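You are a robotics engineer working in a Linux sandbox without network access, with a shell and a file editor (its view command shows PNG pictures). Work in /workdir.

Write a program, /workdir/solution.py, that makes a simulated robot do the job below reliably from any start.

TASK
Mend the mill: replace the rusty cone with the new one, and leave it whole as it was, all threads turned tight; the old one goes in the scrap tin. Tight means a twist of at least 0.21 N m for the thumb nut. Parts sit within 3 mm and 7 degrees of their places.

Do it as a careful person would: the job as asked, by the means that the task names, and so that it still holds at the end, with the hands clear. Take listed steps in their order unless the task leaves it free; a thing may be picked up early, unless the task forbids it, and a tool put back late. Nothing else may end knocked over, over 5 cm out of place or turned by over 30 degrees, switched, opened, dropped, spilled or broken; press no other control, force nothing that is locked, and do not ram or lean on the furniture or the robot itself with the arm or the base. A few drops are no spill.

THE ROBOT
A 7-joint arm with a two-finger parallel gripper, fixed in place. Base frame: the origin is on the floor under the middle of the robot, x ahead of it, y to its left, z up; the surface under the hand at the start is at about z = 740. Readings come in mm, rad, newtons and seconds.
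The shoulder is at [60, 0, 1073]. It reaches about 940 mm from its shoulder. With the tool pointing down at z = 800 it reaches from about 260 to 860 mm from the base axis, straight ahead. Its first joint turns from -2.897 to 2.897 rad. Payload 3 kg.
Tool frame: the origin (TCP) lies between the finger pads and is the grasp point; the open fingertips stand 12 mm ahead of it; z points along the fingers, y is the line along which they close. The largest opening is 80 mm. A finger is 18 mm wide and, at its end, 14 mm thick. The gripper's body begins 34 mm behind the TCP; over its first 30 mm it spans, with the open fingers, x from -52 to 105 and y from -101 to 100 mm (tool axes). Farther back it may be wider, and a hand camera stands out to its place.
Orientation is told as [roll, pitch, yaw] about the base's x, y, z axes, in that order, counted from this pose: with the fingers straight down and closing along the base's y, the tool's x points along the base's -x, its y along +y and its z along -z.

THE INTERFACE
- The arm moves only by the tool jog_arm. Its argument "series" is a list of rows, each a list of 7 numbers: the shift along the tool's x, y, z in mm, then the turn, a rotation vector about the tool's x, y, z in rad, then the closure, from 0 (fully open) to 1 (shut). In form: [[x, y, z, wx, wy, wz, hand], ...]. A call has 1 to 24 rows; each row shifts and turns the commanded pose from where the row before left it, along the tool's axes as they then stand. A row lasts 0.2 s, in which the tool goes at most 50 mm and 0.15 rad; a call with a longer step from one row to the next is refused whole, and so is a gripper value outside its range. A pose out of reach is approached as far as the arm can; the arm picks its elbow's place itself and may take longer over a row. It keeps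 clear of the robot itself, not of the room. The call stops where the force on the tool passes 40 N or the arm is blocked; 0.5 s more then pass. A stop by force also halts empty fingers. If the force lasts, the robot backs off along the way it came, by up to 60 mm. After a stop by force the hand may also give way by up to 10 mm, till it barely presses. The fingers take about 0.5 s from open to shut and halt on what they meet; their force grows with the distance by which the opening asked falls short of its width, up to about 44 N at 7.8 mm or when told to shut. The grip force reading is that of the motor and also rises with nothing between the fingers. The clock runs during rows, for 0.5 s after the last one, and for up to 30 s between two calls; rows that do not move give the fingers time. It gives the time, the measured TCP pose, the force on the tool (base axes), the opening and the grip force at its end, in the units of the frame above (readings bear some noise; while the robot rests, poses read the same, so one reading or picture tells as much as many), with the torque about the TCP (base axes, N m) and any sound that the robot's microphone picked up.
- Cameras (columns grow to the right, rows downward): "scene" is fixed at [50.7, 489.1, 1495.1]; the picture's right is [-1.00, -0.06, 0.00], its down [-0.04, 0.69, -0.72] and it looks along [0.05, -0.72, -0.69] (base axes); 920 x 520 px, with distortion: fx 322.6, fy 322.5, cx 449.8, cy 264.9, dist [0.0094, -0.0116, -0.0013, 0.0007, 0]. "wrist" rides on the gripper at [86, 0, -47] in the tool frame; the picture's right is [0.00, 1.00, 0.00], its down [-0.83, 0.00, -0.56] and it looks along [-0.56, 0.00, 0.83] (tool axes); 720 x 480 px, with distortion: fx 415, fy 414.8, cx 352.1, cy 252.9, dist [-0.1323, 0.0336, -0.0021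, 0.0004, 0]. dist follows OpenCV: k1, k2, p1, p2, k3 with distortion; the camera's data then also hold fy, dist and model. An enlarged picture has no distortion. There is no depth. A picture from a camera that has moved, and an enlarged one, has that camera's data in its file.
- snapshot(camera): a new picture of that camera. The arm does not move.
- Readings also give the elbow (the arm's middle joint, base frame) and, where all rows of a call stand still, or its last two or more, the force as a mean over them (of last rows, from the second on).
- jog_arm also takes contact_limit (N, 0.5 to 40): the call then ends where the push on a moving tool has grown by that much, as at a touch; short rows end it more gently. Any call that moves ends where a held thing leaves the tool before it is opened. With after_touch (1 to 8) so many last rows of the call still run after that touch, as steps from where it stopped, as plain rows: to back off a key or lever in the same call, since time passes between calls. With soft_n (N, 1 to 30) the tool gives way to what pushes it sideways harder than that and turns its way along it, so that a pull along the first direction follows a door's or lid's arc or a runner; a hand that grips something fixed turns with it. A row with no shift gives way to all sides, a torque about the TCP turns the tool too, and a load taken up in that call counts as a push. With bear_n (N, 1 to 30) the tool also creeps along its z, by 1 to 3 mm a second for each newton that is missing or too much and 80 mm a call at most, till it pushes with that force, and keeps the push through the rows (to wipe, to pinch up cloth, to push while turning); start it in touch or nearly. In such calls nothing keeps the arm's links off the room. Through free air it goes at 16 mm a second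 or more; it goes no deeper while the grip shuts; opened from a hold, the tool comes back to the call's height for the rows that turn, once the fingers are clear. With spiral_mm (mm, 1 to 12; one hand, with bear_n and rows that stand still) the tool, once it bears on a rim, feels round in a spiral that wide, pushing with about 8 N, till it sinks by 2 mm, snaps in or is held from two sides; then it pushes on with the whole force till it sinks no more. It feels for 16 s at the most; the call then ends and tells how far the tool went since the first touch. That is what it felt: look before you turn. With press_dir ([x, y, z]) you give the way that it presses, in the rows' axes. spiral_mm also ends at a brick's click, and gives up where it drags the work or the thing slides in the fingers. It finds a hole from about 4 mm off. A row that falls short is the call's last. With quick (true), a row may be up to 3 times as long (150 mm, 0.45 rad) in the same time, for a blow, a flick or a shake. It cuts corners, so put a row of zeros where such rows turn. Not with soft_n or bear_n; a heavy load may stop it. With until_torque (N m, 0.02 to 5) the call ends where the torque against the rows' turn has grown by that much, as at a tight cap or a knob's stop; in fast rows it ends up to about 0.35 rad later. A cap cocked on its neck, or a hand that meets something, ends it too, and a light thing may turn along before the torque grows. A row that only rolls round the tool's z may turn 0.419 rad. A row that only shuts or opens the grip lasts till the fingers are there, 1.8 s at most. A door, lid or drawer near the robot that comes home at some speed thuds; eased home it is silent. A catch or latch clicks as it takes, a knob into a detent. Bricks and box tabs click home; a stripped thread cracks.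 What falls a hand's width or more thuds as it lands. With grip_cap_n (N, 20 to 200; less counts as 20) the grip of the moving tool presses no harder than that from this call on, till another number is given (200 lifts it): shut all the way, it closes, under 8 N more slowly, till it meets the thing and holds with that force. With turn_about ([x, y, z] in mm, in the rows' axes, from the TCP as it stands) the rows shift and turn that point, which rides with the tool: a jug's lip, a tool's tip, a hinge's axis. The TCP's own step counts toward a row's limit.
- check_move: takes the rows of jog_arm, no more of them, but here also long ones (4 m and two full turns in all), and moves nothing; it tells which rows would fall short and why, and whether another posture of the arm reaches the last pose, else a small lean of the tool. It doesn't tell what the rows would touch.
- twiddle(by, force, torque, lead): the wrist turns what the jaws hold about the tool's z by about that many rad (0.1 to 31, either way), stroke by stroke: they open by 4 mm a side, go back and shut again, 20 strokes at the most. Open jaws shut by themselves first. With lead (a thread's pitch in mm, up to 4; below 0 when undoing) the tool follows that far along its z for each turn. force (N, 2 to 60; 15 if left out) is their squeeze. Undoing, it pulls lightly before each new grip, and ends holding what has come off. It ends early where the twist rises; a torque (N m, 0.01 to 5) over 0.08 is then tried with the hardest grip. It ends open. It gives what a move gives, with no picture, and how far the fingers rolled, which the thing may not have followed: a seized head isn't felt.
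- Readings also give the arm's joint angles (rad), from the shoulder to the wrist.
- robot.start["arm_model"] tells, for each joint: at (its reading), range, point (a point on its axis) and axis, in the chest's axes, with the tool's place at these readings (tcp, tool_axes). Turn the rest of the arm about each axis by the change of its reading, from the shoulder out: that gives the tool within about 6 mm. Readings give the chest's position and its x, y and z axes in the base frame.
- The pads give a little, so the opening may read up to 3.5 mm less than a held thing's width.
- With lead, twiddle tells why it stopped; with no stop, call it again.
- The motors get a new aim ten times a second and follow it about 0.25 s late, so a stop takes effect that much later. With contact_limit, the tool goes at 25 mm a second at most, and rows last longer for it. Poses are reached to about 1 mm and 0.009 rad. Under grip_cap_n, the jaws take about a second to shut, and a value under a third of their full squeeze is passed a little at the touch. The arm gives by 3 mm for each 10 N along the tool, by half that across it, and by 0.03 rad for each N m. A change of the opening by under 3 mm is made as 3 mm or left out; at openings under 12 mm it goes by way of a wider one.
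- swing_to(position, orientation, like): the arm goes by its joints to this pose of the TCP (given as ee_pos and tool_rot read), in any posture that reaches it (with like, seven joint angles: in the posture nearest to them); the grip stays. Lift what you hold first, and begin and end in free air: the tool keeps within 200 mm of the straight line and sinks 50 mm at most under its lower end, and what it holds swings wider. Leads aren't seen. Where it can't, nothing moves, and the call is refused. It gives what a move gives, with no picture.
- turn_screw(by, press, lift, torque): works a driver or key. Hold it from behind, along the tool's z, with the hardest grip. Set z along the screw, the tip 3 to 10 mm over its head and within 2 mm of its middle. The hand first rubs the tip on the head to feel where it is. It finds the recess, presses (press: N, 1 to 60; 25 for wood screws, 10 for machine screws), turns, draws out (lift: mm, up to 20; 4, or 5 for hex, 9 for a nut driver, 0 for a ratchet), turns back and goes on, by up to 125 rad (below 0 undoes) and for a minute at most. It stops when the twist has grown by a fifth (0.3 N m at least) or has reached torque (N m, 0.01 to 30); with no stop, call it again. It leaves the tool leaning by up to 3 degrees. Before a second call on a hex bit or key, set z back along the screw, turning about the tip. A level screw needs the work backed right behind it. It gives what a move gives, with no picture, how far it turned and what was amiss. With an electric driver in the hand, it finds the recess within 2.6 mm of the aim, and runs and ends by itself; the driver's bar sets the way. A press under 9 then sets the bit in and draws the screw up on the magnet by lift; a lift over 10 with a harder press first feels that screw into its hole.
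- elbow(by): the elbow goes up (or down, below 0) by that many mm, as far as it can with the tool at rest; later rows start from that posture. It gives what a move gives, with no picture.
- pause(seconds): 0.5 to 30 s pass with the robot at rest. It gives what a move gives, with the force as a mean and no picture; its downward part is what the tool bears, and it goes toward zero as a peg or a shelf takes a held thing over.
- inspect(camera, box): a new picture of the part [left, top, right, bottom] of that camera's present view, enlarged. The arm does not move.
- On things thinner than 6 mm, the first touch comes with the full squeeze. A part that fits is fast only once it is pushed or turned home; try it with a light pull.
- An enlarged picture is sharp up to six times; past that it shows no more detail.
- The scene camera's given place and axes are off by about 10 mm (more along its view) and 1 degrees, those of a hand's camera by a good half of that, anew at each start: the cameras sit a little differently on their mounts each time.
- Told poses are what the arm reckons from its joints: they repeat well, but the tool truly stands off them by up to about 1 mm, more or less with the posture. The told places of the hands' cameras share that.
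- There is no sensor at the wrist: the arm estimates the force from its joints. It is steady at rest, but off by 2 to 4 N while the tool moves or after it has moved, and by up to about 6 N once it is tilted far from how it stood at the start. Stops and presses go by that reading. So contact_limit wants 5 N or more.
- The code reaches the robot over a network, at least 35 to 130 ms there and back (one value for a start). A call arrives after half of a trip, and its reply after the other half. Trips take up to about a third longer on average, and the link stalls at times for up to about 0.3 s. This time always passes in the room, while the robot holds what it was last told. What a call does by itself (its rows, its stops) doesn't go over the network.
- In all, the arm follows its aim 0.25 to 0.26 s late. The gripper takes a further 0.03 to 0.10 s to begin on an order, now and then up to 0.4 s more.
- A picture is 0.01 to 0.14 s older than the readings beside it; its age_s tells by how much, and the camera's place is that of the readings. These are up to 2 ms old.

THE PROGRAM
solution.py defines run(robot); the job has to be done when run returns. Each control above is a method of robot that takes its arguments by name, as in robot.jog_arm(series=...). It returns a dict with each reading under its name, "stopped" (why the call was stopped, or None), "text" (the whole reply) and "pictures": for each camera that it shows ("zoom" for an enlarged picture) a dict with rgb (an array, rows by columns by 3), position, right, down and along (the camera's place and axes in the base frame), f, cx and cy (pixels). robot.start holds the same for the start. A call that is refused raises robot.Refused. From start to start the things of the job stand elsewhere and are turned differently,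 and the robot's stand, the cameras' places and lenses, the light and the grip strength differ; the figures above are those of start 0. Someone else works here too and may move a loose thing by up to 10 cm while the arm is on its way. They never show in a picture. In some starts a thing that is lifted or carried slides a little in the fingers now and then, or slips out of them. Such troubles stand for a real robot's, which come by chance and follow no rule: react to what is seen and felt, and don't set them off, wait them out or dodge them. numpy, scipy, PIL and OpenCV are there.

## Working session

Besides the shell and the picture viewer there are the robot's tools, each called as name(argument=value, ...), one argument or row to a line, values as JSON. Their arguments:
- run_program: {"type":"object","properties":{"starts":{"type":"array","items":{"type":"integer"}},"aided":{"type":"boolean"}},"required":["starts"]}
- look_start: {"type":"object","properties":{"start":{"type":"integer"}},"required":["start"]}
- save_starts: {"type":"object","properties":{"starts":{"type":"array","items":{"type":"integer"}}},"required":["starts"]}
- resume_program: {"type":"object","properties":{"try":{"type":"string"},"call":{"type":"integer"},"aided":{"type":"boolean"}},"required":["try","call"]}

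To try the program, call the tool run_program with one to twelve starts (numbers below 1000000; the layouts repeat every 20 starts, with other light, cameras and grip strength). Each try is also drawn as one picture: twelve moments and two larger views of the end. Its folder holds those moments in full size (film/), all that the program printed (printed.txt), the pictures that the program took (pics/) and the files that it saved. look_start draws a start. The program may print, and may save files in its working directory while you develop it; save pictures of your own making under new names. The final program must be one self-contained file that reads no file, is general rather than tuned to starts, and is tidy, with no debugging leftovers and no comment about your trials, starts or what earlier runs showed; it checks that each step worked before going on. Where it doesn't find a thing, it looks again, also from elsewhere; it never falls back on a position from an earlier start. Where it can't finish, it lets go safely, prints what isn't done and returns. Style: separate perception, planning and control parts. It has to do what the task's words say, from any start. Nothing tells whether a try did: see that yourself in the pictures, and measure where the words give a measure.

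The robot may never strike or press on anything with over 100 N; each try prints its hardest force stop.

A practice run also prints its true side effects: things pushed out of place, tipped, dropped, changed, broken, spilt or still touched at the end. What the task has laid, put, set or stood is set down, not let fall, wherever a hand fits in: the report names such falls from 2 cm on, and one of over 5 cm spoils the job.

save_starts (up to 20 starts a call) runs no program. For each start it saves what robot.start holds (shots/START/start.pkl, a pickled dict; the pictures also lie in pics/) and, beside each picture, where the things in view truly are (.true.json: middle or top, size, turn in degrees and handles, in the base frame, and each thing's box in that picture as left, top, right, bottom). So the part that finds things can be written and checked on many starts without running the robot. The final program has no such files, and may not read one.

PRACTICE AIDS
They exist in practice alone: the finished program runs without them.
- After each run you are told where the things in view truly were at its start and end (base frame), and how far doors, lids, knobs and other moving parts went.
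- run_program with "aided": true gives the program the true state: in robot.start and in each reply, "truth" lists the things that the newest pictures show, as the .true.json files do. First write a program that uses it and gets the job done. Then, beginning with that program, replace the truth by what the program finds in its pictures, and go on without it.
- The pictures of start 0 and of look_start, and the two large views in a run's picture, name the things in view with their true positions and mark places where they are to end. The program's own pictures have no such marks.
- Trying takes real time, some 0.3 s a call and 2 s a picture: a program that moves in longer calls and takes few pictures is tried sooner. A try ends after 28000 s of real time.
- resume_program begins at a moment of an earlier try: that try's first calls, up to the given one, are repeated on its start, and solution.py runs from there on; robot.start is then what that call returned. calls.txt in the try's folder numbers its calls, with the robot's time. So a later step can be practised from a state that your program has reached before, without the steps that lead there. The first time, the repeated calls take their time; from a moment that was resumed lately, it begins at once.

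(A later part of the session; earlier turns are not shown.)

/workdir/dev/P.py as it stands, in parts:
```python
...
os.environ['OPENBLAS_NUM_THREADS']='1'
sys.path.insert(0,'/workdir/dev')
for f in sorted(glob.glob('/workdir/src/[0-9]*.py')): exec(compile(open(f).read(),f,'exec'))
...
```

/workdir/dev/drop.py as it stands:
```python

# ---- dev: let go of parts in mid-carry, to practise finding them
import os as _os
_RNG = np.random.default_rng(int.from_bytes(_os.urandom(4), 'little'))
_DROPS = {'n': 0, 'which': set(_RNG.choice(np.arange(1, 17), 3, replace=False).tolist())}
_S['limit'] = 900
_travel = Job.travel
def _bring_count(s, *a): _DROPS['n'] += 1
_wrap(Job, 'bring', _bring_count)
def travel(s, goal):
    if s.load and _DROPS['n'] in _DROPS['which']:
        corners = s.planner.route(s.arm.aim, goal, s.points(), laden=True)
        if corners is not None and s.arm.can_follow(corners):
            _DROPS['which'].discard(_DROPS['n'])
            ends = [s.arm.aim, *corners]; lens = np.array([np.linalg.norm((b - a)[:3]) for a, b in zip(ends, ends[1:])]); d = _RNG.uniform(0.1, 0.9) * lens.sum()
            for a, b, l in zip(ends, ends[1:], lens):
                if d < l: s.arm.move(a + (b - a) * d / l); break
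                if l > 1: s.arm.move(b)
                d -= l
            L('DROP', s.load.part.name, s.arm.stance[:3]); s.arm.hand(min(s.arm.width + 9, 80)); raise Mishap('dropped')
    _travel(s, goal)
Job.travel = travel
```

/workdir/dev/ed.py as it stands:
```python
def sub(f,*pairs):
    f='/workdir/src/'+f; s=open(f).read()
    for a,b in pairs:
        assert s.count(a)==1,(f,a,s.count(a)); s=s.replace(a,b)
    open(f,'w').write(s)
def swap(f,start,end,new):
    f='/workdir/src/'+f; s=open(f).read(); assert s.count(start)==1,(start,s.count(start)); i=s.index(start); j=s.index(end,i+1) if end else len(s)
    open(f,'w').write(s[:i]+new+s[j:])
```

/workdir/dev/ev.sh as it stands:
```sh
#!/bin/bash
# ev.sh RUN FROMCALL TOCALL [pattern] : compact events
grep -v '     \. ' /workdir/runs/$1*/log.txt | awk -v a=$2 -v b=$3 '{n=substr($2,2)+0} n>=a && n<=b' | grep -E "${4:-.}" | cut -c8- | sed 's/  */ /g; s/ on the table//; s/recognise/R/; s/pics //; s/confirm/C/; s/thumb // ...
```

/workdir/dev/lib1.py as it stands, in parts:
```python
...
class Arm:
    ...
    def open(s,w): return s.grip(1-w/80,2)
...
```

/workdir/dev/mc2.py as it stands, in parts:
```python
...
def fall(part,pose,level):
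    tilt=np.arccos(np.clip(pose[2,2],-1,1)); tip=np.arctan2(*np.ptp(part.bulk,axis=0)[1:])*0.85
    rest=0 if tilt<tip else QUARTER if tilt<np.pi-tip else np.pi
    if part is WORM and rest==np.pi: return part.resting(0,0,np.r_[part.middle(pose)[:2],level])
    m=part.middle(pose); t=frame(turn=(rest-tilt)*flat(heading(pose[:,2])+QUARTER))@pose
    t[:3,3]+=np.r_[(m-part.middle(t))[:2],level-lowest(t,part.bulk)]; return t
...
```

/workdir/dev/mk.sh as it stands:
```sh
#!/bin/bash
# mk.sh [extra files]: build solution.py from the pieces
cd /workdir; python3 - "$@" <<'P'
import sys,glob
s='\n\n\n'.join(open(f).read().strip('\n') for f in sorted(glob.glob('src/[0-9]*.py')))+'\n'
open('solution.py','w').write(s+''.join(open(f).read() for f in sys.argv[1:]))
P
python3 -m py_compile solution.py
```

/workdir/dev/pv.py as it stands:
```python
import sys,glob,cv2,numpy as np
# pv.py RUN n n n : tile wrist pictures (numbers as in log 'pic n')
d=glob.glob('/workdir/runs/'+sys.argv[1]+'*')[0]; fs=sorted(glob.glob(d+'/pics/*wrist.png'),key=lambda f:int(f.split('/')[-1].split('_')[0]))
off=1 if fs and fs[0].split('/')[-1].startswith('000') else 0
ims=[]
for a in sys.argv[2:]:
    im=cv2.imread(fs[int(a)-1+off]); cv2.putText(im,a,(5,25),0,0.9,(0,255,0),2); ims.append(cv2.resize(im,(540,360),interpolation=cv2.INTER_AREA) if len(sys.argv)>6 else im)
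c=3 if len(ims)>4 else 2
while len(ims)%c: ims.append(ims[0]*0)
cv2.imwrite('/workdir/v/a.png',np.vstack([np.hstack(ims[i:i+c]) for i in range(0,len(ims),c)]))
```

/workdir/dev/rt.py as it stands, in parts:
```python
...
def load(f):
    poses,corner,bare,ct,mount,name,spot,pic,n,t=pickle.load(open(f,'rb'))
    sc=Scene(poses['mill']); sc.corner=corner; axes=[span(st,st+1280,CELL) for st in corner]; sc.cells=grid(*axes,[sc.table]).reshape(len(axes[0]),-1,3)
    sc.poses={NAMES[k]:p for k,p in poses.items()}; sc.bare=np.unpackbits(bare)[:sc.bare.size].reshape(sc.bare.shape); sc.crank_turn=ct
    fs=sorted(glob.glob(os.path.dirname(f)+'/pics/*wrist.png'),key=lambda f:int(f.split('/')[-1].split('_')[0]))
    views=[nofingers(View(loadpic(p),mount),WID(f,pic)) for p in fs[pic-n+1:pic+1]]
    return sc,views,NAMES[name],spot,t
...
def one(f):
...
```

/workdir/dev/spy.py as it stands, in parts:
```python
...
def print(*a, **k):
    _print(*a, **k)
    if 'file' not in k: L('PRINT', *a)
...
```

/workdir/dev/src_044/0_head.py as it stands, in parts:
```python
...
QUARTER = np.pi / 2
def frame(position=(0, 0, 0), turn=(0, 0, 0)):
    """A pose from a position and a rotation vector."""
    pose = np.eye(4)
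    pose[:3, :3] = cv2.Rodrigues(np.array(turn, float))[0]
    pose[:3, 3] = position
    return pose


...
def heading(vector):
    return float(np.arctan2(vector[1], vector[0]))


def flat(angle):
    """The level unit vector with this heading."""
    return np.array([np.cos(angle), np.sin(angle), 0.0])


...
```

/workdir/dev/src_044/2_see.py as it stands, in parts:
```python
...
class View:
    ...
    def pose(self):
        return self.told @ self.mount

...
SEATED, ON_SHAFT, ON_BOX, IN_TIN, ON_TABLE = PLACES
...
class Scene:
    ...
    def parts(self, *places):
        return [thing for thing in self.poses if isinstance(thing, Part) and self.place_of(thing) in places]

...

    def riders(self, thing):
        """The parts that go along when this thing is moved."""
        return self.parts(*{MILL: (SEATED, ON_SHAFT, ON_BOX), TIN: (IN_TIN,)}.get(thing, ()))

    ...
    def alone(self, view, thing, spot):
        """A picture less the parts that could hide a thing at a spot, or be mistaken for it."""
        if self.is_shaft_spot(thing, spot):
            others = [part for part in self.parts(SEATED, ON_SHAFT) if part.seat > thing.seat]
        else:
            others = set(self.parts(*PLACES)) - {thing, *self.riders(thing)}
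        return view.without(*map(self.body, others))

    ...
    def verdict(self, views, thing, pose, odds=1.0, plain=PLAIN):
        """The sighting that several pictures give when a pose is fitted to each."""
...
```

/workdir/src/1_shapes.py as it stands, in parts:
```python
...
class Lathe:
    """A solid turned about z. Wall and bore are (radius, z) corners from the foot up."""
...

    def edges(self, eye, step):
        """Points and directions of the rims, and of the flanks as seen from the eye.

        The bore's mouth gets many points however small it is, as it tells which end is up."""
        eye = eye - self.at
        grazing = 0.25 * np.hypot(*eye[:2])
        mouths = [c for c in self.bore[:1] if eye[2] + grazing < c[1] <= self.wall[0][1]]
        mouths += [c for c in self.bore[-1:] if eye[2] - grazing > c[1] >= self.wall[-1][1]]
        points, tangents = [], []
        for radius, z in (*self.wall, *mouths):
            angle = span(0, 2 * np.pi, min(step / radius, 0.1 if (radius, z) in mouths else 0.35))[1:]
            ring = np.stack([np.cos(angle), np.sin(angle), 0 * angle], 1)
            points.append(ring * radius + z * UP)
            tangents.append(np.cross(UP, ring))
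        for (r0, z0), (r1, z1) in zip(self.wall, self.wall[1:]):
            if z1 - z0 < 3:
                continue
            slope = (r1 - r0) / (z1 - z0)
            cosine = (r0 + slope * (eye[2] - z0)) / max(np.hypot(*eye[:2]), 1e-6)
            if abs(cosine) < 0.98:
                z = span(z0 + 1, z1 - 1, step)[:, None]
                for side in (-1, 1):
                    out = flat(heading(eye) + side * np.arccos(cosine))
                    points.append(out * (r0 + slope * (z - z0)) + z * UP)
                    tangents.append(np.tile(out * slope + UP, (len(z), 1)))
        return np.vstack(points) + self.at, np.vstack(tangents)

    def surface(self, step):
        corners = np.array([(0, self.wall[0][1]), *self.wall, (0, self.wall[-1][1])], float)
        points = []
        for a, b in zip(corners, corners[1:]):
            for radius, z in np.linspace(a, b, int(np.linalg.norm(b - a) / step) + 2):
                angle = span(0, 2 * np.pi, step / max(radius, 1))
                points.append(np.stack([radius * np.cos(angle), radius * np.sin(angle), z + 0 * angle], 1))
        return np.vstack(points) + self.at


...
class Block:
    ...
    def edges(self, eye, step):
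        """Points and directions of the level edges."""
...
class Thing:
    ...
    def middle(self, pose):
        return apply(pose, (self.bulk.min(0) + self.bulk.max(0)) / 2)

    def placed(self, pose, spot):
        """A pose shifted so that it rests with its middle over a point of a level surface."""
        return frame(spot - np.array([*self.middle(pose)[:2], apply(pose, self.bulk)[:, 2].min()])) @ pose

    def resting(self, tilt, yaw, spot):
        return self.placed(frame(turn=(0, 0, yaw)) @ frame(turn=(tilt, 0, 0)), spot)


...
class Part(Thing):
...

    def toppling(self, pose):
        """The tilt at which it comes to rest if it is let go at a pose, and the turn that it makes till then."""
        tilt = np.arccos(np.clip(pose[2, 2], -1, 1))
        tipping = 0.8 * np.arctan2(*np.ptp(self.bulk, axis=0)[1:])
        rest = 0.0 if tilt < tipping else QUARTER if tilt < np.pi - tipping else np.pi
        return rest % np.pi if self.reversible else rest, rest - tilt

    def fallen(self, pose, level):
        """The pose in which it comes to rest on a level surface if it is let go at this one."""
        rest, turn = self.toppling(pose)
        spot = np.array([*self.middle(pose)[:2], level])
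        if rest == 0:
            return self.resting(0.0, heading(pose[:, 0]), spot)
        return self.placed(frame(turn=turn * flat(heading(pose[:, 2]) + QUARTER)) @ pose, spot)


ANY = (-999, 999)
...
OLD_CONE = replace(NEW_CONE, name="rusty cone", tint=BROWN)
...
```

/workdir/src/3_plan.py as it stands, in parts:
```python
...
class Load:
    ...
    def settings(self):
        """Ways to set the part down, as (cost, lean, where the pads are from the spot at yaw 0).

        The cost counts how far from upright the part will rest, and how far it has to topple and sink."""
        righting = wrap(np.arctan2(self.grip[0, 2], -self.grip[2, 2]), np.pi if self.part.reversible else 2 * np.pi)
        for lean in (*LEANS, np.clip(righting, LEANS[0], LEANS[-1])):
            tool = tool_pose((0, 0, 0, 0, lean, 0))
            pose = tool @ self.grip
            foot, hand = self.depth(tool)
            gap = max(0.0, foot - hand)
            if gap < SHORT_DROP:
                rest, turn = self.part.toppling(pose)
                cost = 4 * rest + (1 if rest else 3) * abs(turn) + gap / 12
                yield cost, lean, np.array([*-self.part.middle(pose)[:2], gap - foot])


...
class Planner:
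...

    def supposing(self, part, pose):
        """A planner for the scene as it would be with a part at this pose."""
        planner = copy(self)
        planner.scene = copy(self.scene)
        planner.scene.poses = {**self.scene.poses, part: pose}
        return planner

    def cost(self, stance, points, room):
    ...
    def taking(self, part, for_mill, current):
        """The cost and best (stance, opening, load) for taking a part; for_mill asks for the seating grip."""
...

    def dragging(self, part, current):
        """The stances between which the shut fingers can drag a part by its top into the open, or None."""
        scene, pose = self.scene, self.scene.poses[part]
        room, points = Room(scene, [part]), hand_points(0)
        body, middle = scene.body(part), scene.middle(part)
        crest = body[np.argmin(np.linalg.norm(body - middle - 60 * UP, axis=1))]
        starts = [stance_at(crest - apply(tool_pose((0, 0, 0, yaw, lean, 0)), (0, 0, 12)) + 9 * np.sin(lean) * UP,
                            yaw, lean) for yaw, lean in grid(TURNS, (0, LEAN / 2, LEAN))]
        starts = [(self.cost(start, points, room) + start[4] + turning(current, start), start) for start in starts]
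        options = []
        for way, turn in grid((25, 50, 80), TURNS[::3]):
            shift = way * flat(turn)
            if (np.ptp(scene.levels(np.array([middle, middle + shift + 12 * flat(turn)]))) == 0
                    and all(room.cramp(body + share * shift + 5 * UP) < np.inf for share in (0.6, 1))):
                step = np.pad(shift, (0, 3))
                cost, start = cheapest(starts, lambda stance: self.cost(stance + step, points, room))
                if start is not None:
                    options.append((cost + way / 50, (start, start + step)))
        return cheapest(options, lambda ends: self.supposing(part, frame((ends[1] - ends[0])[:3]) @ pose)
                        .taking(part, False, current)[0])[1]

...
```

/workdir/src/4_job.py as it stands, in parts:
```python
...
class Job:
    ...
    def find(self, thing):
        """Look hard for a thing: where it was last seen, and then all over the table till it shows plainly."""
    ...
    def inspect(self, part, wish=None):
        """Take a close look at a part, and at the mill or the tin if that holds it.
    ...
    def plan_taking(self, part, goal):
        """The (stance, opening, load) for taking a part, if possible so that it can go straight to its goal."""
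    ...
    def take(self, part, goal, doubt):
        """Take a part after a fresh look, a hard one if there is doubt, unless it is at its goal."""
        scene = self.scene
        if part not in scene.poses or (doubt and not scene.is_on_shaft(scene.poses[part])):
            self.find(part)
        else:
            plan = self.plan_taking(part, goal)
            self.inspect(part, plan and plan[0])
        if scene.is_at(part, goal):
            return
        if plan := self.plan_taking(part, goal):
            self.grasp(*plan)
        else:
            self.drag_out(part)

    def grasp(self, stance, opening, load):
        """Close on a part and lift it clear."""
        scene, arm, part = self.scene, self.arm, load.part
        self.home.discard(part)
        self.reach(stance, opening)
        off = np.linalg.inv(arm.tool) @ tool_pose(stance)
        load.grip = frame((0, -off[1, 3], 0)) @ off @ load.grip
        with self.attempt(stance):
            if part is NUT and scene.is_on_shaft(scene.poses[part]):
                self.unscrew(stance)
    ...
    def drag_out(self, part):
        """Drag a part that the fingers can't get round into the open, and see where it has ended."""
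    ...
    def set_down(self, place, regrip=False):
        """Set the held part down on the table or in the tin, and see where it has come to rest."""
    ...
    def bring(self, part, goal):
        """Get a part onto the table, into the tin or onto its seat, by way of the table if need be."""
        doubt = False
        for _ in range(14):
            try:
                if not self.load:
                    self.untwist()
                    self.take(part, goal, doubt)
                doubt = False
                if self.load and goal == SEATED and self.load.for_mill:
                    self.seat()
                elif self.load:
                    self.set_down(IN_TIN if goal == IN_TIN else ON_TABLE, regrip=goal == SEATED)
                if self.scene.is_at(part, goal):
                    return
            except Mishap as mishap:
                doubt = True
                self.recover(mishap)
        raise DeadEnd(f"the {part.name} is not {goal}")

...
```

```bash
cd /workdir; cat > /tmp/e3.py <<'E'
import sys; sys.path.insert(0,'/workdir/dev')
from ed import *
swap('1_shapes.py','    def toppling(','\n\nANY = ','''    def toppling(self, pose):
        """Its tilt at a pose, and the tilt at which it comes to rest from there: if in doubt, the greater one."""
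        tilt = tilt_of(pose)
        if self.reversible:
            tilt = min(tilt, np.pi - tilt)
        tipping = np.arctan2(*np.ptp(self.bulk, axis=0)[1:])
        return tilt, 0.0 if tilt < 0.8 * tipping else QUARTER if tilt < np.pi - 1.1 * tipping else np.pi

    def fallen(self, pose, level):
        """The pose in which it comes to rest on a level surface if it is let go at this one."""
        _, rest = self.toppling(pose)
        spot = np.array([*self.middle(pose)[:2], level])
        if rest == 0:
            return self.resting(0.0, heading(pose[:, 0]), spot)
        return self.placed(frame(turn=(rest - tilt_of(pose)) * flat(heading(pose[:, 2]) + QUARTER)) @ pose, spot)
''')
sub('0_head.py',('''def flat(angle):''','''def tilt_of(pose):
    return float(np.arccos(np.clip(pose[2, 2], -1, 1)))


def flat(angle):'''))
sub('3_plan.py',('''                rest, turn = self.part.toppling(pose)
                cost = 4 * rest + (1 if rest else 3) * abs(turn) + gap / 12
''','''                tilt, rest = self.part.toppling(pose)
                cost = 4 * rest + (1 if rest else 3) * abs(tilt - rest) + gap / 12
'''),
('''    def supposing(self, part, pose):
        """A planner for the scene as it would be with a part at this pose."""
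        planner = copy(self)
        planner.scene = copy(self.scene)
        planner.scene.poses = {**self.scene.poses, part: pose}
        return planner
''','''    def supposing(self, part, pose):
        """A planner for the scene as it would be with a part at this pose, or without it."""
        planner = copy(self)
        planner.scene = copy(self.scene)
        planner.scene.poses = {thing: at for thing, at in {**self.scene.poses, part: pose}.items() if at is not None}
        return planner
'''),
('''    def dragging(self, part, current):''','''    def blocker(self, part, current):
        """A neighbour that can be taken and is all that keeps the hand from a part, or None."""
        for other in self.scene.neighbours(part):
            if self.supposing(other, None).taking(part, False, current)[1] and self.taking(other, False, current)[1]:
                return other
        return None

    def dragging(self, part, current):'''))
sub('2_see.py',('''    def riders(self, thing):''','''    def neighbours(self, part):
        """The parts on the table that are close to a part, the nearest first."""
        gaps = {other: np.hypot(*(self.middle(other) - self.middle(part))[:2]) for other in self.parts(ON_TABLE)}
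        return sorted((other for other in gaps if other is not part and gaps[other] < 110), key=gaps.get)

    def riders(self, thing):'''))
sub('4_job.py',('''            self.find(part)
        else:
            plan = self.plan_taking(part, goal)
''','''            self.find(part)
            for other in scene.neighbours(part):
                self.inspect(other)
        else:
            plan = self.plan_taking(part, goal)
'''),
('''            self.grasp(*plan)
        else:
            self.drag_out(part)
''','''            self.grasp(*plan)
        elif other := self.planner.blocker(part, self.arm.aim):
            self.shift(other)
        else:
            self.drag_out(part)

    def shift(self, part):
        """Move a part that is in the way to a free spot."""
        self.inspect(part)
        if plan := self.plan_taking(part, ON_TABLE):
            self.grasp(*plan)
            self.bring(part, ON_TABLE)
'''),
('''                    self.set_down(IN_TIN if goal == IN_TIN else ON_TABLE, regrip=goal == SEATED)''',
'''                    self.set_down(IN_TIN if self.load.part is OLD_CONE else ON_TABLE, regrip=goal == SEATED)'''))
E
python3 /tmp/e3.py && cd dev && sed -i 's/tip=np.arctan2(\*np.ptp(part.bulk,axis=0)\[1:\])\*0.85/tip=np.arctan2(*np.ptp(part.bulk,axis=0)[1:])*0.85; tip2=tip*(1 if part is WORM else 1.2)/; s/tilt<np.pi-tip else/tilt<np.pi-tip2 else/' mc2.py && (timeout 3000 python3 mc2.py 200 > mc2.out 2>&1 &) ; cat > t2.py <<'E'
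from rt import *
for f in sorted(glob.glob('/workdir/runs/0[234]*/rec*.pkl')):
    d=pickle.load(open(f,'rb'))
    if d[5] in('grinding ring','thumb nut') and d[9] and 80<d[9]['tilt']<100 and np.hypot(*(np.array(d[9]['centre'])-d[6])[:2])<40: print(f[14:],d[5],d[8],d[9]['centre'],d[9]['yaw'])
E
python3 t2.py
```

```text
028_start14/rec20.pkl thumb nut 3 [467.0, 54.0, 755.0] -165.0
028_start16/rec26.pkl thumb nut 3 [462.0, 323.0, 755.0] -135.0
028_start17/rec109.pkl thumb nut 3 [587.0, 399.0, 755.0] -136.0
028_start17/rec112.pkl thumb nut 3 [587.0, 399.0, 755.0] -136.0
028_start17/rec115.pkl thumb nut 3 [587.0, 399.0, 755.0] -136.0
028_start17/rec118.pkl thumb nut 3 [587.0, 399.0, 755.0] -136.0
028_start17/rec121.pkl thumb nut 3 [587.0, 399.0, 755.0] -136.0
028_start17/rec124.pkl thumb nut 3 [587.0, 399.0, 755.0] -136.0
028_start17/rec127.pkl thumb nut 3 [587.0, 399.0, 755.0] -136.0
028_start19/rec21.pkl thumb nut 3 [452.0, 52.0, 755.0] 15.0
032_start29/rec69.pkl thumb nut 4 [590.0, 446.0, 755.0] -18.0
032_start29/rec73.pkl thumb nut 4 [502.0, 224.0, 755.0] -18.0
032_start30/rec15.pkl thumb nut 4 [599.0, 210.0, 755.0] -125.0
032_start30/rec24.pkl thumb nut 4 [600.0, 210.0, 755.0] -126.0
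032_start30/rec29.pkl thumb nut 4 [614.0, 227.0, 755.0] 50.0
032_start30/rec34.pkl thumb nut 4 [499.0, -17.0, 755.0] -95.0
032_start30/rec39.pkl thumb nut 4 [499.0, -17.0, 755.0] -95.0
034_start23/rec19.pkl thumb nut 4 [495.0, 136.0, 755.0] 75.0
038_start39/rec39.pkl grinding ring 4 [368.0, 106.0, 766.0] 3.0
038_start39/rec44.pkl grinding ring 4 [419.0, -231.0, 767.0] 3.0
041_start16/rec70.pkl thumb nut 4 [468.0, 330.0, 755.0] 44.0
041_start19/rec23.pkl thumb nut 4 [462.0, 72.0, 755.0] 45.0
044_start9/rec102.pkl grinding ring 4 [341.0, 186.0, 767.0] 150.0
044_start9/rec47.pkl grinding ring 4 [368.0, 154.0, 766.0] -180.0
044_start9/rec52.pkl grinding ring 4 [345.0, -25.0, 767.0] 164.0
044_start9/rec62.pkl grinding ring 4 [341.0, 187.0, 767.0] 150.0
044_start9/rec72.pkl grinding ring 4 [344.0, 184.0, 767.0] 150.0
044_start9/rec82.pkl grinding ring 4 [339.0, 187.0, 767.0] 150.0
044_start9/rec92.pkl grinding ring 4 [334.0, 189.0, 766.0] 150.0
```

```bash
cd /workdir/dev; cat > t3.py <<'E'
import rt
from rt import *
import P,inspect as I
src=open('/workdir/src/1_shapes.py').read()
def setg(g):
    i=src.index('    def edges(self, eye, step):\n        """Points and directions of the rims'); j=src.index('    def surface',i)
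    import textwrap; ns={}; exec(textwrap.dedent(src[i:j]).replace('0.25 * np.hypot','%f * np.hypot'%g),P.__dict__,ns); Lathe.edges=ns['edges']
for a in '032_start29/rec69 032_start29/rec73 032_start30/rec15 032_start30/rec29 032_start30/rec34 034_start23/rec19 041_start16/rec70 041_start19/rec23 038_start39/rec39 038_start39/rec44 044_start9/rec47 044_start9/rec52 044_start9/rec62 044_start9/rec72 044_start9/rec92'.split():
    sc,views,th,spot,t=load('/workdir/runs/'+a+'.pkl'); views=[sc.alone(v,th,spot) for v in views]; out=[]
    for g in (0.25,0.15,0.08):
        setg(g); c=np.array(t['centre']); c[2]=sc.table; ws=[]
        for s in (0,np.pi):
            p=th.resting(QUARTER,np.radians(t['yaw'])+s,c); ws.append(sc.verdict(views,th,p).weight)
        out.append('%4.0f/%4.0f'%tuple(ws))
    print(a,th.name,' | '.join(out),flush=True)
E
python3 t3.py
```

```text
032_start29/rec69 thumb nut  162/ 189 |  153/ 189 |  153/ 193
032_start29/rec73 thumb nut  181/ 216 |  181/ 216 |  192/ 216
032_start30/rec15 thumb nut  238/ 182 |  238/ 182 |  238/ 175
032_start30/rec29 thumb nut  194/ 242 |  194/ 262 |  176/ 262
032_start30/rec34 thumb nut  221/ 182 |  221/ 174 |  221/ 174
034_start23/rec19 thumb nut  101/  93 |  101/  93 |  101/  91
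041_start16/rec70 thumb nut  178/ 239 |  178/ 246 |  178/ 246
041_start19/rec23 thumb nut   95/ 112 |   95/ 112 |   84/ 121
038_start39/rec39 grinding ring  381/ 380 |  410/ 392 |  506/ 429
038_start39/rec44 grinding ring  396/ 357 |  396/ 357 |  495/ 418
044_start9/rec47 grinding ring  256/ 249 |  256/ 249 |  283/ 294
044_start9/rec52 grinding ring  349/ 347 |  359/ 460 |  359/ 460
044_start9/rec62 grinding ring  308/ 304 |  313/ 331 |  331/ 351
044_start9/rec72 grinding ring  324/ 314 |  329/ 351 |  349/ 373
044_start9/rec92 grinding ring  301/ 290 |  305/ 315 |  327/ 332
```

```bash
cd /workdir; sed -i 's/grazing = 0.25 \* np.hypot/grazing = 0.08 * np.hypot/' src/1_shapes.py; cd dev; python3 rt.py 044_start11/rec32.pkl; sleep 420; cat mc2.out
```

```text
ok   044_11/32 hopper sup [58 36 23 64] err [-0.1  0.1 -0.3] tilt 77/77 axis 17 yaw -58.0 z0 w76 60s
Counter({'ok': 199, 'NOGRIP': 1}) time [ 2.8  10.11 52.21]
0 [(0, 43), (1, 9)]
90 [(0, 1), (1, 88), (2, 19), (3, 3), (5, 1)]
180 [(2, 32), (3, 3), (4, 1)]
ok thumb nut 180 on the table ['shift', '15>15:0', '-20>50:110', '-30>50:10'] 040_start52 14
ok crank 90 on the table ['drag', '30>30:90', '-30>58:2'] 040_start42 38
ok new cone 180 on the table ['drag', '-30>50:100', '-30>50:10'] 040_start46 57
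ok crank 90 on the table ['drag', '-10>58:22'] 040_start45 85
ok feed worm 90 on the table ['drag', '0>0:90', '-30>58:2'] 040_start49 99
ok new cone 90 on the table ['drag', '-4>50:36'] 028_start12 107
ok feed worm 90 on the table ['shift', '15>15:0', 'drag', '15>15:90', '50>-30:10'] 040_start41 151
NOGRIP new cone 90 on the box [] 040_start52 155
ok new cone 90 on the table ['drag', '-4>50:36'] 040_start51 157
ok crank 90 on the table ['shift', '4>4:0', '-10>58:22'] 040_start50 197
```

```bash
cd /workdir; dev/mk.sh dev/spy.py dev/drop.py; cat dev/sum.sh
```

```text
#!/bin/bash
# sum.sh RUN : the notable lines of each try
for d in /workdir/runs/$1_*; do echo "--- $(basename $d)"; grep -E 'PRINT|== (find|work_in)|crank error|Error|cpu|(confirm|recognise).* False|check_move' $d/log.txt | cut -c1-${2:-170} | head -${3:-14}; done
```

run_program(
  starts=[9,12,11,2,7,10,14,15,17,18],
  aided=true,
)

```text
start 9: the program ran to its end; ended at 1284 s after 549 calls; force stops 0; side effects: none; picture: runs/045_start9/film.png
truly, at the start (base frame, mm): cone middle [667.0, -39.0, 752.0], turned -141.0 degrees; mill housing middle [660.0, 225.0, 814.0], turned -90.0 degrees; seed hopper middle [660.0, 225.0, 852.0], turned -90.0 degrees; hopper lid middle [660.0, 225.0, 886.0], turned -90.0 degrees; mill crank middle [660.0, 194.0, 915.0], turned -90.0 degrees; thumb nut middle [660.0, 225.0, 919.0], turned -90.0 degrees; scrap tin top [665.0, 452.0, 744.0], turned -114.0 degrees; pin cap middle [570.0, -153.0, 748.0], turned -90.0 degrees; swivel cover middle [571.0, -220.0, 752.0], turned -90.0 degrees
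truly, at the end (base frame, mm): mill housing middle [661.0, 225.0, 814.0], turned -90.0 degrees; seed hopper middle [660.0, 225.0, 852.0], turned -90.0 degrees; hopper lid middle [660.0, 225.0, 886.0], turned -90.0 degrees; mill crank middle [660.0, 194.0, 915.0], turned -91.0 degrees; thumb nut middle [660.0, 225.0, 919.0], turned -131.0 degrees; rusty cone middle [666.0, 453.0, 756.0], turned -78.0 degrees; scrap tin top [665.0, 452.0, 744.0], turned -114.0 degrees; poppy mill middle [655.0, 225.0, 832.0], turned -90.0 degrees; red slider middle [605.0, 85.0, 753.0], turned -100.0 degrees; mill leaflet middle [953.0, 152.0, 873.0], turned -90.0 degrees; scrap tin middle [665.0, 452.0, 751.0], turned -114.0 degrees; swivel cover middle [425.0, 385.0, 752.0], turned -92.0 degrees
Mishap: dropped.
Mishap: dropped.
Mishap: dropped.
The mill is mended and the rusty cone is in the scrap tin.

start 12: the program ran to its end; ended at 1642 s after 686 calls; force stops 0; side effects: none; picture: runs/045_start12/film.png
truly, at the start (base frame, mm): cone middle [826.0, 128.0, 752.0], turned -168.0 degrees; mill housing middle [710.0, 125.0, 814.0], turned -90.0 degrees; seed hopper middle [710.0, 125.0, 852.0], turned -90.0 degrees; hopper lid middle [710.0, 125.0, 886.0], turned -90.0 degrees; mill crank middle [710.0, 94.0, 915.0], turned -90.0 degrees; thumb nut middle [710.0, 125.0, 919.0], turned -90.0 degrees; scrap tin top [696.0, 383.0, 744.0], turned -78.0 degrees
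truly, at the end (base frame, mm): mill housing middle [710.0, 125.0, 814.0], turned -91.0 degrees; seed hopper middle [710.0, 125.0, 852.0], turned -102.0 degrees; hopper lid middle [710.0, 125.0, 886.0], turned -16.0 degrees; mill crank middle [709.0, 94.0, 915.0], turned -93.0 degrees; thumb nut middle [710.0, 125.0, 919.0], turned -73.0 degrees; rusty cone middle [695.0, 383.0, 756.0], turned -74.0 degrees; scrap tin top [696.0, 383.0, 744.0], turned -78.0 degrees; poppy mill middle [705.0, 125.0, 832.0], turned -90.0 degrees; red slider middle [655.0, -15.0, 753.0], turned -100.0 degrees; mill leaflet middle [970.0, -10.0, 873.0], turned -90.0 degrees; scrap tin middle [696.0, 383.0, 751.0], turned -78.0 degrees; swivel cover middle [475.0, 285.0, 752.0], turned -92.0 degrees
Mishap: dropped.
Mishap: the arm has no way there.
Mishap: dropped.
Mishap: dropped.
The mill is mended and the rusty cone is in the scrap tin.

start 11: the program ran to its end; ended at 1731 s after 714 calls; force stops 0; side effects: none; picture: runs/045_start11/film.png
truly, at the start (base frame, mm): cone middle [684.0, 62.0, 752.0], turned 69.0 degrees; mill housing middle [660.0, 225.0, 814.0], turned -90.0 degrees; seed hopper middle [660.0, 225.0, 852.0], turned -90.0 degrees; hopper lid middle [660.0, 225.0, 886.0], turned -90.0 degrees; mill crank middle [660.0, 194.0, 915.0], turned -90.0 degrees; thumb nut middle [660.0, 225.0, 919.0], turned -90.0 degrees; scrap tin top [671.0, 465.0, 744.0], turned -82.0 degrees; pin cap middle [570.0, -153.0, 748.0], turned -90.0 degrees; red slider middle [605.0, 85.0, 753.0], turned -100.0 degrees
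truly, at the end (base frame, mm): mill housing middle [659.0, 225.0, 814.0], turned -91.0 degrees; seed hopper middle [659.0, 225.0, 852.0], turned 123.0 degrees; hopper lid middle [659.0, 225.0, 886.0], turned -92.0 degrees; mill crank middle [658.0, 194.0, 915.0], turned -93.0 degrees; thumb nut middle [659.0, 225.0, 919.0], turned 6.0 degrees; rusty cone middle [672.0, 466.0, 756.0], turned -30.0 degrees; scrap tin top [671.0, 465.0, 744.0], turned -82.0 degrees; poppy mill middle [654.0, 225.0, 832.0], turned -90.0 degrees; mill leaflet middle [883.0, 110.0, 873.0], turned -93.0 degrees; red slider middle [605.0, 85.0, 753.0], turned -100.0 degrees; scrap tin middle [671.0, 465.0, 751.0], turned -82.0 degrees; swivel cover middle [425.0, 385.0, 752.0], turned -92.0 degrees
Mishap: dropped.
Mishap: dropped.
Mishap: dropped.
The mill is mended and the rusty cone is in the scrap tin.

start 2: the program ran to its end; ended at 1327 s after 564 calls; force stops 0; side effects: none; picture: runs/045_start2/film.png
truly, at the start (base frame, mm): cone middle [592.0, 115.0, 752.0], turned 105.0 degrees; mill housing middle [660.0, 325.0, 814.0], turned -90.0 degrees; seed hopper middle [660.0, 325.0, 852.0], turned -90.0 degrees; hopper lid middle [660.0, 325.0, 886.0], turned -90.0 degrees; mill crank middle [660.0, 294.0, 915.0], turned -90.0 degrees; thumb nut middle [660.0, 325.0, 919.0], turned -90.0 degrees; scrap tin top [663.0, 483.0, 744.0], turned -100.0 degrees; swivel cover middle [425.0, 485.0, 752.0], turned -92.0 degrees
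truly, at the end (base frame, mm): mill housing middle [660.0, 325.0, 814.0], turned -90.0 degrees; seed hopper middle [660.0, 325.0, 852.0], turned -90.0 degrees; hopper lid middle [660.0, 325.0, 886.0], turned -24.0 degrees; mill crank middle [659.0, 294.0, 915.0], turned -92.0 degrees; thumb nut middle [660.0, 325.0, 919.0], turned -29.0 degrees; rusty cone middle [661.0, 485.0, 756.0], turned -45.0 degrees; scrap tin top [663.0, 483.0, 744.0], turned -99.0 degrees; poppy mill middle [655.0, 325.0, 832.0], turned -90.0 degrees; mill leaflet middle [877.0, 255.0, 873.0], turned -97.0 degrees; red slider middle [605.0, 185.0, 753.0], turned -100.0 degrees; scrap tin middle [663.0, 483.0, 751.0], turned -99.0 degrees; swivel cover middle [425.0, 485.0, 752.0], turned -92.0 degrees
Mishap: dropped.
Mishap: dropped.
Mishap: dropped.
Mishap: the fingers missed the crank.
The mill is mended and the rusty cone is in the scrap tin.

start 7: the program ran to its end; ended at 1761 s after 784 calls; force stops 0; side effects: none; picture: runs/045_start7/film.png
truly, at the start (base frame, mm): cone middle [752.0, -90.0, 752.0], turned 110.0 degrees; mill housing middle [710.0, 125.0, 814.0], turned -90.0 degrees; seed hopper middle [710.0, 125.0, 852.0], turned -90.0 degrees; hopper lid middle [710.0, 125.0, 886.0], turned -90.0 degrees; mill crank middle [710.0, 94.0, 915.0], turned -90.0 degrees; thumb nut middle [710.0, 125.0, 919.0], turned -90.0 degrees; scrap tin top [769.0, 294.0, 744.0], turned -91.0 degrees
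truly, at the end (base frame, mm): mill housing middle [710.0, 125.0, 814.0], turned -90.0 degrees; seed hopper middle [710.0, 124.0, 852.0], turned -122.0 degrees; hopper lid middle [710.0, 125.0, 886.0], turned -90.0 degrees; mill crank middle [710.0, 94.0, 915.0], turned -91.0 degrees; thumb nut middle [710.0, 125.0, 919.0], turned -129.0 degrees; rusty cone middle [768.0, 295.0, 756.0], turned -45.0 degrees; scrap tin top [769.0, 294.0, 744.0], turned -91.0 degrees; poppy mill middle [705.0, 125.0, 832.0], turned -90.0 degrees; mill leaflet middle [981.0, 57.0, 873.0], turned -90.0 degrees; red slider middle [655.0, -15.0, 753.0], turned -100.0 degrees; scrap tin middle [769.0, 294.0, 751.0], turned -91.0 degrees; swivel cover middle [475.0, 285.0, 752.0], turned -92.0 degrees
Mishap: dropped.
Mishap: dropped.
Mishap: the arm was stopped in row 5: the held thing left the tool; the commanded pose is now the measured one.
Mishap: the hopper has left the fingers.
Mishap: dropped.
The mill is mended and the rusty cone is in the scrap tin.

start 10: the program ran to its end; ended at 1456 s after 611 calls; force stops 0; side effects: poppymill worn cone was dropped, not set down; picture: runs/045_start10/film.png
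truly, at the start (base frame, mm): cone middle [669.0, -168.0, 752.0], turned 67.0 degrees; mill housing middle [660.0, 125.0, 814.0], turned -90.0 degrees; seed hopper middle [660.0, 125.0, 852.0], turned -90.0 degrees; hopper lid middle [660.0, 125.0, 886.0], turned -90.0 degrees; mill crank middle [660.0, 94.0, 915.0], turned -90.0 degrees; thumb nut middle [660.0, 125.0, 919.0], turned -90.0 degrees; scrap tin top [739.0, 283.0, 744.0], turned -104.0 degrees; pin cap middle [570.0, -253.0, 748.0], turned -90.0 degrees; red slider middle [605.0, -15.0, 753.0], turned -100.0 degrees; pin cap middle [640.0, -253.0, 748.0], turned -90.0 degrees; swivel cover middle [571.0, -320.0, 752.0], turned -90.0 degrees
truly, at the end (base frame, mm): cone middle [669.0, -168.0, 752.0], turned 67.0 degrees; grinding ring middle [360.0, 143.0, 753.0], turned -90.0 degrees; mill housing middle [520.0, -116.0, 766.0], turned -104.0 degrees; feed worm middle [521.0, 226.0, 767.0], turned -90.0 degrees; seed hopper middle [480.0, 6.0, 768.0], turned -105.0 degrees; hopper lid middle [479.0, 126.0, 752.0], turned -123.0 degrees; mill crank middle [498.0, 425.0, 757.0], turned -46.0 degrees; thumb nut middle [580.0, 325.0, 749.0], turned -38.0 degrees; rusty cone middle [711.0, 230.0, 752.0], turned -93.0 degrees; scrap tin top [743.0, 299.0, 744.0], turned -111.0 degrees; scrap tin middle [743.0, 299.0, 751.0], turned -111.0 degrees; poppy mill middle [655.0, 125.0, 832.0], turned -90.0 degrees; mill leaflet middle [940.0, 49.0, 873.0], turned -87.0 degrees; red slider middle [605.0, -15.0, 753.0], turned -100.0 degrees; swivel cover middle [425.0, 285.0, 752.0], turned -92.0 degrees
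Mishap: dropped.
Mishap: dropped.
Mishap: the hand has no room to take the rusty cone.
Mishap: the hand has no room to take the rusty cone.
Mishap: the hand has no room to take the rusty cone.
Mishap: the hand has no room to take the rusty cone.
Mishap: the hand has no room to take the rusty cone.
Mishap: the hand has no room to take the rusty cone.
Mishap: the hand has no room to take the rusty cone.
Mishap: the hand has no room to take the rusty cone.
Mishap: the hand has no room to take the rusty cone.
Mishap: the hand has no room to take the rusty cone.
Mishap: the hand has no room to take the rusty cone.
Mishap: the hand has no room to take the rusty cone.
Mishap: the hand has no room to take the rusty cone.
Stopped: the rusty cone is not in the tin. Not done: the rusty cone is not in the tin; the new cone is not seated; the grinding ring is not seated; the housing is not seated; the feed worm is not seated; the hopper is not seated; the lid is not seated; the crank is not seated; the thumb nut is not seated; the thumb nut is not tight.

start 14: the program ran to its end; ended at 1678 s after 775 calls; force stops 0; side effects: none; picture: runs/045_start14/film.png
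truly, at the start (base frame, mm): cone middle [780.0, -23.0, 752.0], turned 140.0 degrees; mill housing middle [660.0, 75.0, 814.0], turned -90.0 degrees; seed hopper middle [660.0, 75.0, 852.0], turned -90.0 degrees; hopper lid middle [660.0, 75.0, 886.0], turned -90.0 degrees; mill crank middle [660.0, 44.0, 915.0], turned -90.0 degrees; thumb nut middle [660.0, 75.0, 919.0], turned -90.0 degrees; scrap tin top [726.0, 257.0, 744.0], turned -114.0 degrees; swivel cover middle [425.0, 235.0, 752.0], turned -92.0 degrees
truly, at the end (base frame, mm): mill housing middle [659.0, 75.0, 814.0], turned -89.0 degrees; seed hopper middle [659.0, 75.0, 852.0], turned -88.0 degrees; hopper lid middle [660.0, 75.0, 886.0], turned -88.0 degrees; mill crank middle [659.0, 44.0, 915.0], turned -92.0 degrees; thumb nut middle [660.0, 75.0, 919.0], turned -9.0 degrees; rusty cone middle [727.0, 258.0, 756.0], turned -106.0 degrees; scrap tin top [726.0, 257.0, 744.0], turned -114.0 degrees; poppy mill middle [655.0, 75.0, 832.0], turned -90.0 degrees; red slider middle [605.0, -65.0, 753.0], turned -100.0 degrees; mill leaflet middle [939.0, -61.0, 873.0], turned -92.0 degrees; scrap tin middle [726.0, 257.0, 751.0], turned -114.0 degrees; swivel cover middle [425.0, 235.0, 752.0], turned -92.0 degrees
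Mishap: the arm was stopped in row 7: the held thing left the tool; the commanded pose is now the measured one.
Mishap: dropped.
Mishap: dropped.
Mishap: dropped.
Mishap: the arm has no way there.
Mishap: the arm has no way there.
Mishap: the arm has no way there.
Mishap: the arm has no way there.
Mishap: the arm was stopped in row 4: the held thing left the tool; the commanded pose is now the measured one.
The mill is mended and the rusty cone is in the scrap tin.

start 15: the program ran to its end; ended at 1393 s after 632 calls; force stops 0; side effects: none; picture: runs/045_start15/film.png
truly, at the start (base frame, mm): cone middle [773.0, -89.0, 752.0], turned -91.0 degrees; mill housing middle [710.0, 75.0, 814.0], turned -90.0 degrees; seed hopper middle [710.0, 75.0, 852.0], turned -90.0 degrees; hopper lid middle [710.0, 75.0, 886.0], turned -90.0 degrees; mill crank middle [710.0, 44.0, 915.0], turned -90.0 degrees; thumb nut middle [710.0, 75.0, 919.0], turned -90.0 degrees; scrap tin top [790.0, 342.0, 744.0], turned -62.0 degrees; swivel cover middle [475.0, 235.0, 752.0], turned -92.0 degrees
truly, at the end (base frame, mm): mill housing middle [711.0, 75.0, 814.0], turned -69.0 degrees; seed hopper middle [712.0, 76.0, 852.0], turned -89.0 degrees; hopper lid middle [711.0, 76.0, 886.0], turned -89.0 degrees; mill crank middle [711.0, 44.0, 915.0], turned -90.0 degrees; thumb nut middle [710.0, 75.0, 919.0], turned -148.0 degrees; rusty cone middle [789.0, 342.0, 761.0], turned -66.0 degrees; scrap tin top [790.0, 342.0, 744.0], turned -62.0 degrees; poppy mill middle [705.0, 75.0, 832.0], turned -90.0 degrees; mill leaflet middle [943.0, 19.0, 873.0], turned -94.0 degrees; red slider middle [655.0, -65.0, 753.0], turned -100.0 degrees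; scrap tin middle [790.0, 342.0, 751.0], turned -62.0 degrees; swivel cover middle [475.0, 235.0, 752.0], turned -92.0 degrees
Mishap: dropped.
Mishap: dropped.
Mishap: dropped.
Mishap: the arm was stopped in row 8: the held thing left the tool; the commanded pose is now the measured one.
The mill is mended and the rusty cone is in the scrap tin.

start 17: the program ran to its end; ended at 641 s after 199 calls; force stops 0; side effects: none; picture: runs/045_start17/film.png
truly, at the start (base frame, mm): cone middle [770.0, 57.0, 752.0], turned 43.0 degrees; mill housing middle [660.0, 175.0, 814.0], turned -90.0 degrees; seed hopper middle [660.0, 175.0, 852.0], turned -90.0 degrees; hopper lid middle [660.0, 175.0, 886.0], turned -90.0 degrees; mill crank middle [660.0, 144.0, 915.0], turned -90.0 degrees; thumb nut middle [660.0, 175.0, 919.0], turned -90.0 degrees; scrap tin top [632.0, 452.0, 744.0], turned -120.0 degrees; swivel cover middle [425.0, 335.0, 752.0], turned -92.0 degrees
truly, at the end (base frame, mm): cone middle [770.0, 57.0, 752.0], turned 43.0 degrees; mill housing middle [660.0, 175.0, 814.0], turned -90.0 degrees; seed hopper middle [660.0, 175.0, 852.0], turned -90.0 degrees; hopper lid middle [660.0, 176.0, 886.0], turned -90.0 degrees; mill crank middle [714.0, 88.0, 783.0], turned -90.0 degrees; thumb nut middle [558.0, 315.0, 749.0], turned 85.0 degrees; scrap tin top [632.0, 452.0, 744.0], turned -120.0 degrees; poppy mill middle [655.0, 175.0, 832.0], turned -90.0 degrees; scrap tin middle [632.0, 452.0, 751.0], turned -120.0 degrees; swivel cover middle [425.0, 335.0, 752.0], turned -92.0 degrees; red slider middle [605.0, 35.0, 753.0], turned -100.0 degrees; mill leaflet middle [933.0, 187.0, 873.0], turned -89.0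 degrees
Mishap: dropped.
Stopped: the crank was not found. Not done: the rusty cone is not in the tin; the new cone is not seated; the crank is not seated; the thumb nut is not seated; the thumb nut is not tight.

start 18: the program ran to its end; ended at 1515 s after 624 calls; force stops 0; side effects: none; picture: runs/045_start18/film.png
truly, at the start (base frame, mm): cone middle [676.0, 59.0, 752.0], turned -137.0 degrees; mill housing middle [660.0, 175.0, 814.0], turned -90.0 degrees; seed hopper middle [660.0, 175.0, 852.0], turned -90.0 degrees; hopper lid middle [660.0, 175.0, 886.0], turned -90.0 degrees; mill crank middle [660.0, 144.0, 915.0], turned -90.0 degrees; thumb nut middle [660.0, 175.0, 919.0], turned -90.0 degrees; scrap tin top [630.0, 442.0, 744.0], turned -95.0 degrees; swivel cover middle [425.0, 335.0, 752.0], turned -92.0 degrees
truly, at the end (base frame, mm): mill housing middle [660.0, 174.0, 814.0], turned -90.0 degrees; seed hopper middle [660.0, 174.0, 852.0], turned -70.0 degrees; hopper lid middle [660.0, 175.0, 886.0], turned -67.0 degrees; mill crank middle [660.0, 145.0, 915.0], turned -90.0 degrees; thumb nut middle [660.0, 175.0, 919.0], turned 4.0 degrees; rusty cone middle [629.0, 442.0, 756.0], turned -45.0 degrees; scrap tin top [630.0, 442.0, 744.0], turned -95.0 degrees; poppy mill middle [655.0, 175.0, 832.0], turned -90.0 degrees; mill leaflet middle [875.0, 57.0, 873.0], turned -91.0 degrees; red slider middle [603.0, 31.0, 753.0], turned -101.0 degrees; scrap tin middle [630.0, 442.0, 751.0], turned -95.0 degrees; swivel cover middle [425.0, 335.0, 752.0], turned -92.0 degrees
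Mishap: dropped.
Mishap: dropped.
Mishap: dropped.
Mishap: the arm was stopped in row 5: the force on the tool changed by as much as was asked; the commanded pose now lies on the row's line, as far along as the tool got.
The mill is mended and the rusty cone is in the scrap tin.
```

```bash
cd /workdir; W=190 dev/ev.sh 045_start17 50 2000 'grasp|recognise|PRINT|DROP|taking|drag|lower|changes' | head -40; echo; W=190 dev/ev.sh 045_start10 0 2000 'grasp|recognise|PRINT|DROP|taking|drag|lower|changes' | sed -n '20,50p'; ls runs/045_start17/*.pkl runs/045_start10/*.pkl | tr '\n' ' '
```

```text
#58 grasp crank mill [659.4 174. 908.3] [-77.7 0. 0. ] 42
#68 DROP crank [713.5 73.4 915.6]
#69 PRINT dropped.
#85 R crank False 13 4 true [714.0, 88.0, 783.0] 53 -90.0
#98 R crank False 17 4 true [714.0, 88.0, 783.0] 53 -90.0
#102 changes crank pic 21 ref 4 [] true [714.0, 88.0, 783.0]
#105 changes crank pic 22 ref 5 [(721, 99, 751)] true [714.0, 88.0, 783.0]
#119 R crank False 23 4 true [714.0, 88.0, 783.0] 53 -90.0
#122 changes crank pic 27 ref 1 [(749, 102, 751)] true [714.0, 88.0, 783.0]
#137 R crank False 28 4 true [714.0, 88.0, 783.0] 53 -90.0
#140 changes crank pic 32 ref 6 [(726, 99, 751)] true [714.0, 88.0, 783.0]
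#143 changes crank pic 33 ref 9 [(713, 104, 751)] true [714.0, 88.0, 783.0]
#146 changes crank pic 34 ref 8 [(718, 106, 751)] true [714.0, 88.0, 783.0]
#149 changes crank pic 35 ref 7 [(716, 118, 751)] true [714.0, 88.0, 783.0]
#164 R crank False 36 4 true [714.0, 88.0, 783.0] 53 -90.0
#168 changes crank pic 40 ref 3 [(729, 106, 751)] true [714.0, 88.0, 783.0]
#171 changes crank pic 41 ref 2 [(710, 84, 751)] true [714.0, 88.0, 783.0]
#183 R crank False 42 4 true [714.0, 88.0, 783.0] 53 -90.0
#197 R crank False 46 4 true [714.0, 88.0, 783.0] 53 -90.0
#199 PRINT Stopped: the crank was not found. Not done: the rusty cone is not in the tin; the new cone is not seated; the crank is not seated; the nut is not seated; the nut is not tight.

#192 R lid True 29 4 true [563.0, 162.0, 753.0] 2 -107.0 sup [69. 71. 65. 49.] w 111 [563.5 162.6 752.2] err [0.5 0.6 -0.9] tilt 2/6
#192 taking cost lid False 4.7
#195 taking cost lid False 5.1
#195 grasp lid any [563.9 162.8 753.7] [170.4 50. 0. ] 77
#207 lower lid -2.6
#225 R lid True 34 4 true [479.0, 126.0, 752.0] 0 -123.0 sup [78. 80. 69. 71.] w 48 [479.2 126. 751.6] err [0.2 -0. -0.5] tilt 0/0
#228 grasp hopper mill [660.2 124.8 872.5] [135.4 42. 0. ] 77
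#241 lower hopper 0.3
#249 grasp feed worm mill [660.3 125. 859.5] [90.3 42. 0. ] 38
#262 lower feed worm -0.1
#270 grasp housing mill [660. 124.7 840.5] [90.3 42. 0. ] 56
#284 lower housing -0.2
#293 grasp grinding ring mill [659.8 125.1 825. ] [90.3 42. 0. ] 72
#307 lower grinding ring -0.3
#315 grasp rusty cone mill [659.9 125. 808.5] [90.3 42. 5.7] 58
#327 DROP rusty cone [661.1 151.2 949. ]
#328 PRINT dropped.
#344 R rusty cone False 47 4 true [711.0, 230.0, 752.0] 0 -93.0
#357 R rusty cone False 51 4 true [711.0, 230.0, 752.0] 0 -93.0
#370 R rusty cone False 55 4 true [711.0, 230.0, 752.0] 0 -93.0
#373 changes rusty cone pic 59 ref 1 [(718, 242, 751), (762, 339, 751)] true [711.0, 230.0, 752.0]
#391 R rusty cone True 60 4 true [711.0, 230.0, 752.0] 0 -93.0 sup [65. 69. 72. 61.] w 564 [710.8 229.5 751.6] err [-0.2 -0.5 -0.5] tilt 0/0
#391 taking cost rusty cone False inf
#391 == drag_out rusty cone
#391 PRINT the hand has no room to take the rusty cone.
#409 R rusty cone True 64 4 true [711.0, 230.0, 752.0] 0 -93.0 sup [65. 70. 73. 60.] w 588 [710.7 229.6 751.6] err [-0.3 -0.4 -0.5] tilt 0/0
#409 taking cost rusty cone False inf
#409 == drag_out rusty cone
#409 PRINT the hand has no room to take the rusty cone.
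#427 R rusty cone True 68 4 true [711.0, 230.0, 752.0] 0 -93.0 sup [65. 71. 73. 63.] w 607 [711. 229.8 751.6] err [-0. -0.2 -0.5] tilt 0/0
#427 taking cost rusty cone False inf
runs/045_start10/chg59.pkl runs/045_start10/rec103.pkl runs/045_start10/rec107.pkl runs/045_start10/rec111.pkl runs/045_start10/rec18.pkl runs/045_start10/rec22.pkl runs/045_start10/rec27.pkl runs/045_start10/rec32.pkl runs/045_start10/rec37.pkl runs/045_start10/rec50.pkl runs/045_start10/rec54.pkl runs/045_start10/rec58.pkl runs/045_start10/rec63.pkl runs/045_start10/rec67.pkl runs/045_start10/rec71.pkl runs/045_start10/rec75.pkl runs/045_start10/rec79.pkl runs/045_start10/rec83.pkl runs/045_start10/rec87.pkl runs/045_start10/rec9.pkl runs/045_start10/rec91.pkl runs/045_start10/rec95.pkl runs/045_start10/rec99.pkl runs/045_start10/state225.pkl runs/045_start10/state246.pkl runs/045_start10/state267.pkl runs/045_start10/state27.pkl runs/045_start10/state289.pkl runs/045_start10/state312.pkl runs/045_start10/state61.pkl runs/045_start10/state84.pkl runs/045_start17/chg21.pkl runs/045_start17/chg22.pkl runs/045_start17/chg27.pkl runs/045_start17/chg32.pkl runs/045_start17/chg33.pkl runs/045_start17/chg34.pkl runs/045_start17/chg35.pkl runs/045_start17/chg40.pkl runs/045_start17/chg41.pkl runs/045_start17/rec16.pkl runs/045_start17/rec20.pkl runs/045_start17/rec26.pkl runs/045_start17/rec31.pkl runs/045_start17/rec39.pkl runs/045_start17/rec45.pkl runs/045_start17/rec49.pkl runs/045_start17/rec9.pkl runs/045_start17/state27.pkl runs/045_start17/state54.pkl 
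```

```bash
cd /workdir; python3 dev/pv.py 045_start17 23 24 25 26; cp v/a.png v/b.png; python3 dev/pv.py 045_start10 60 61 62 63
```

```text
(no output)
```

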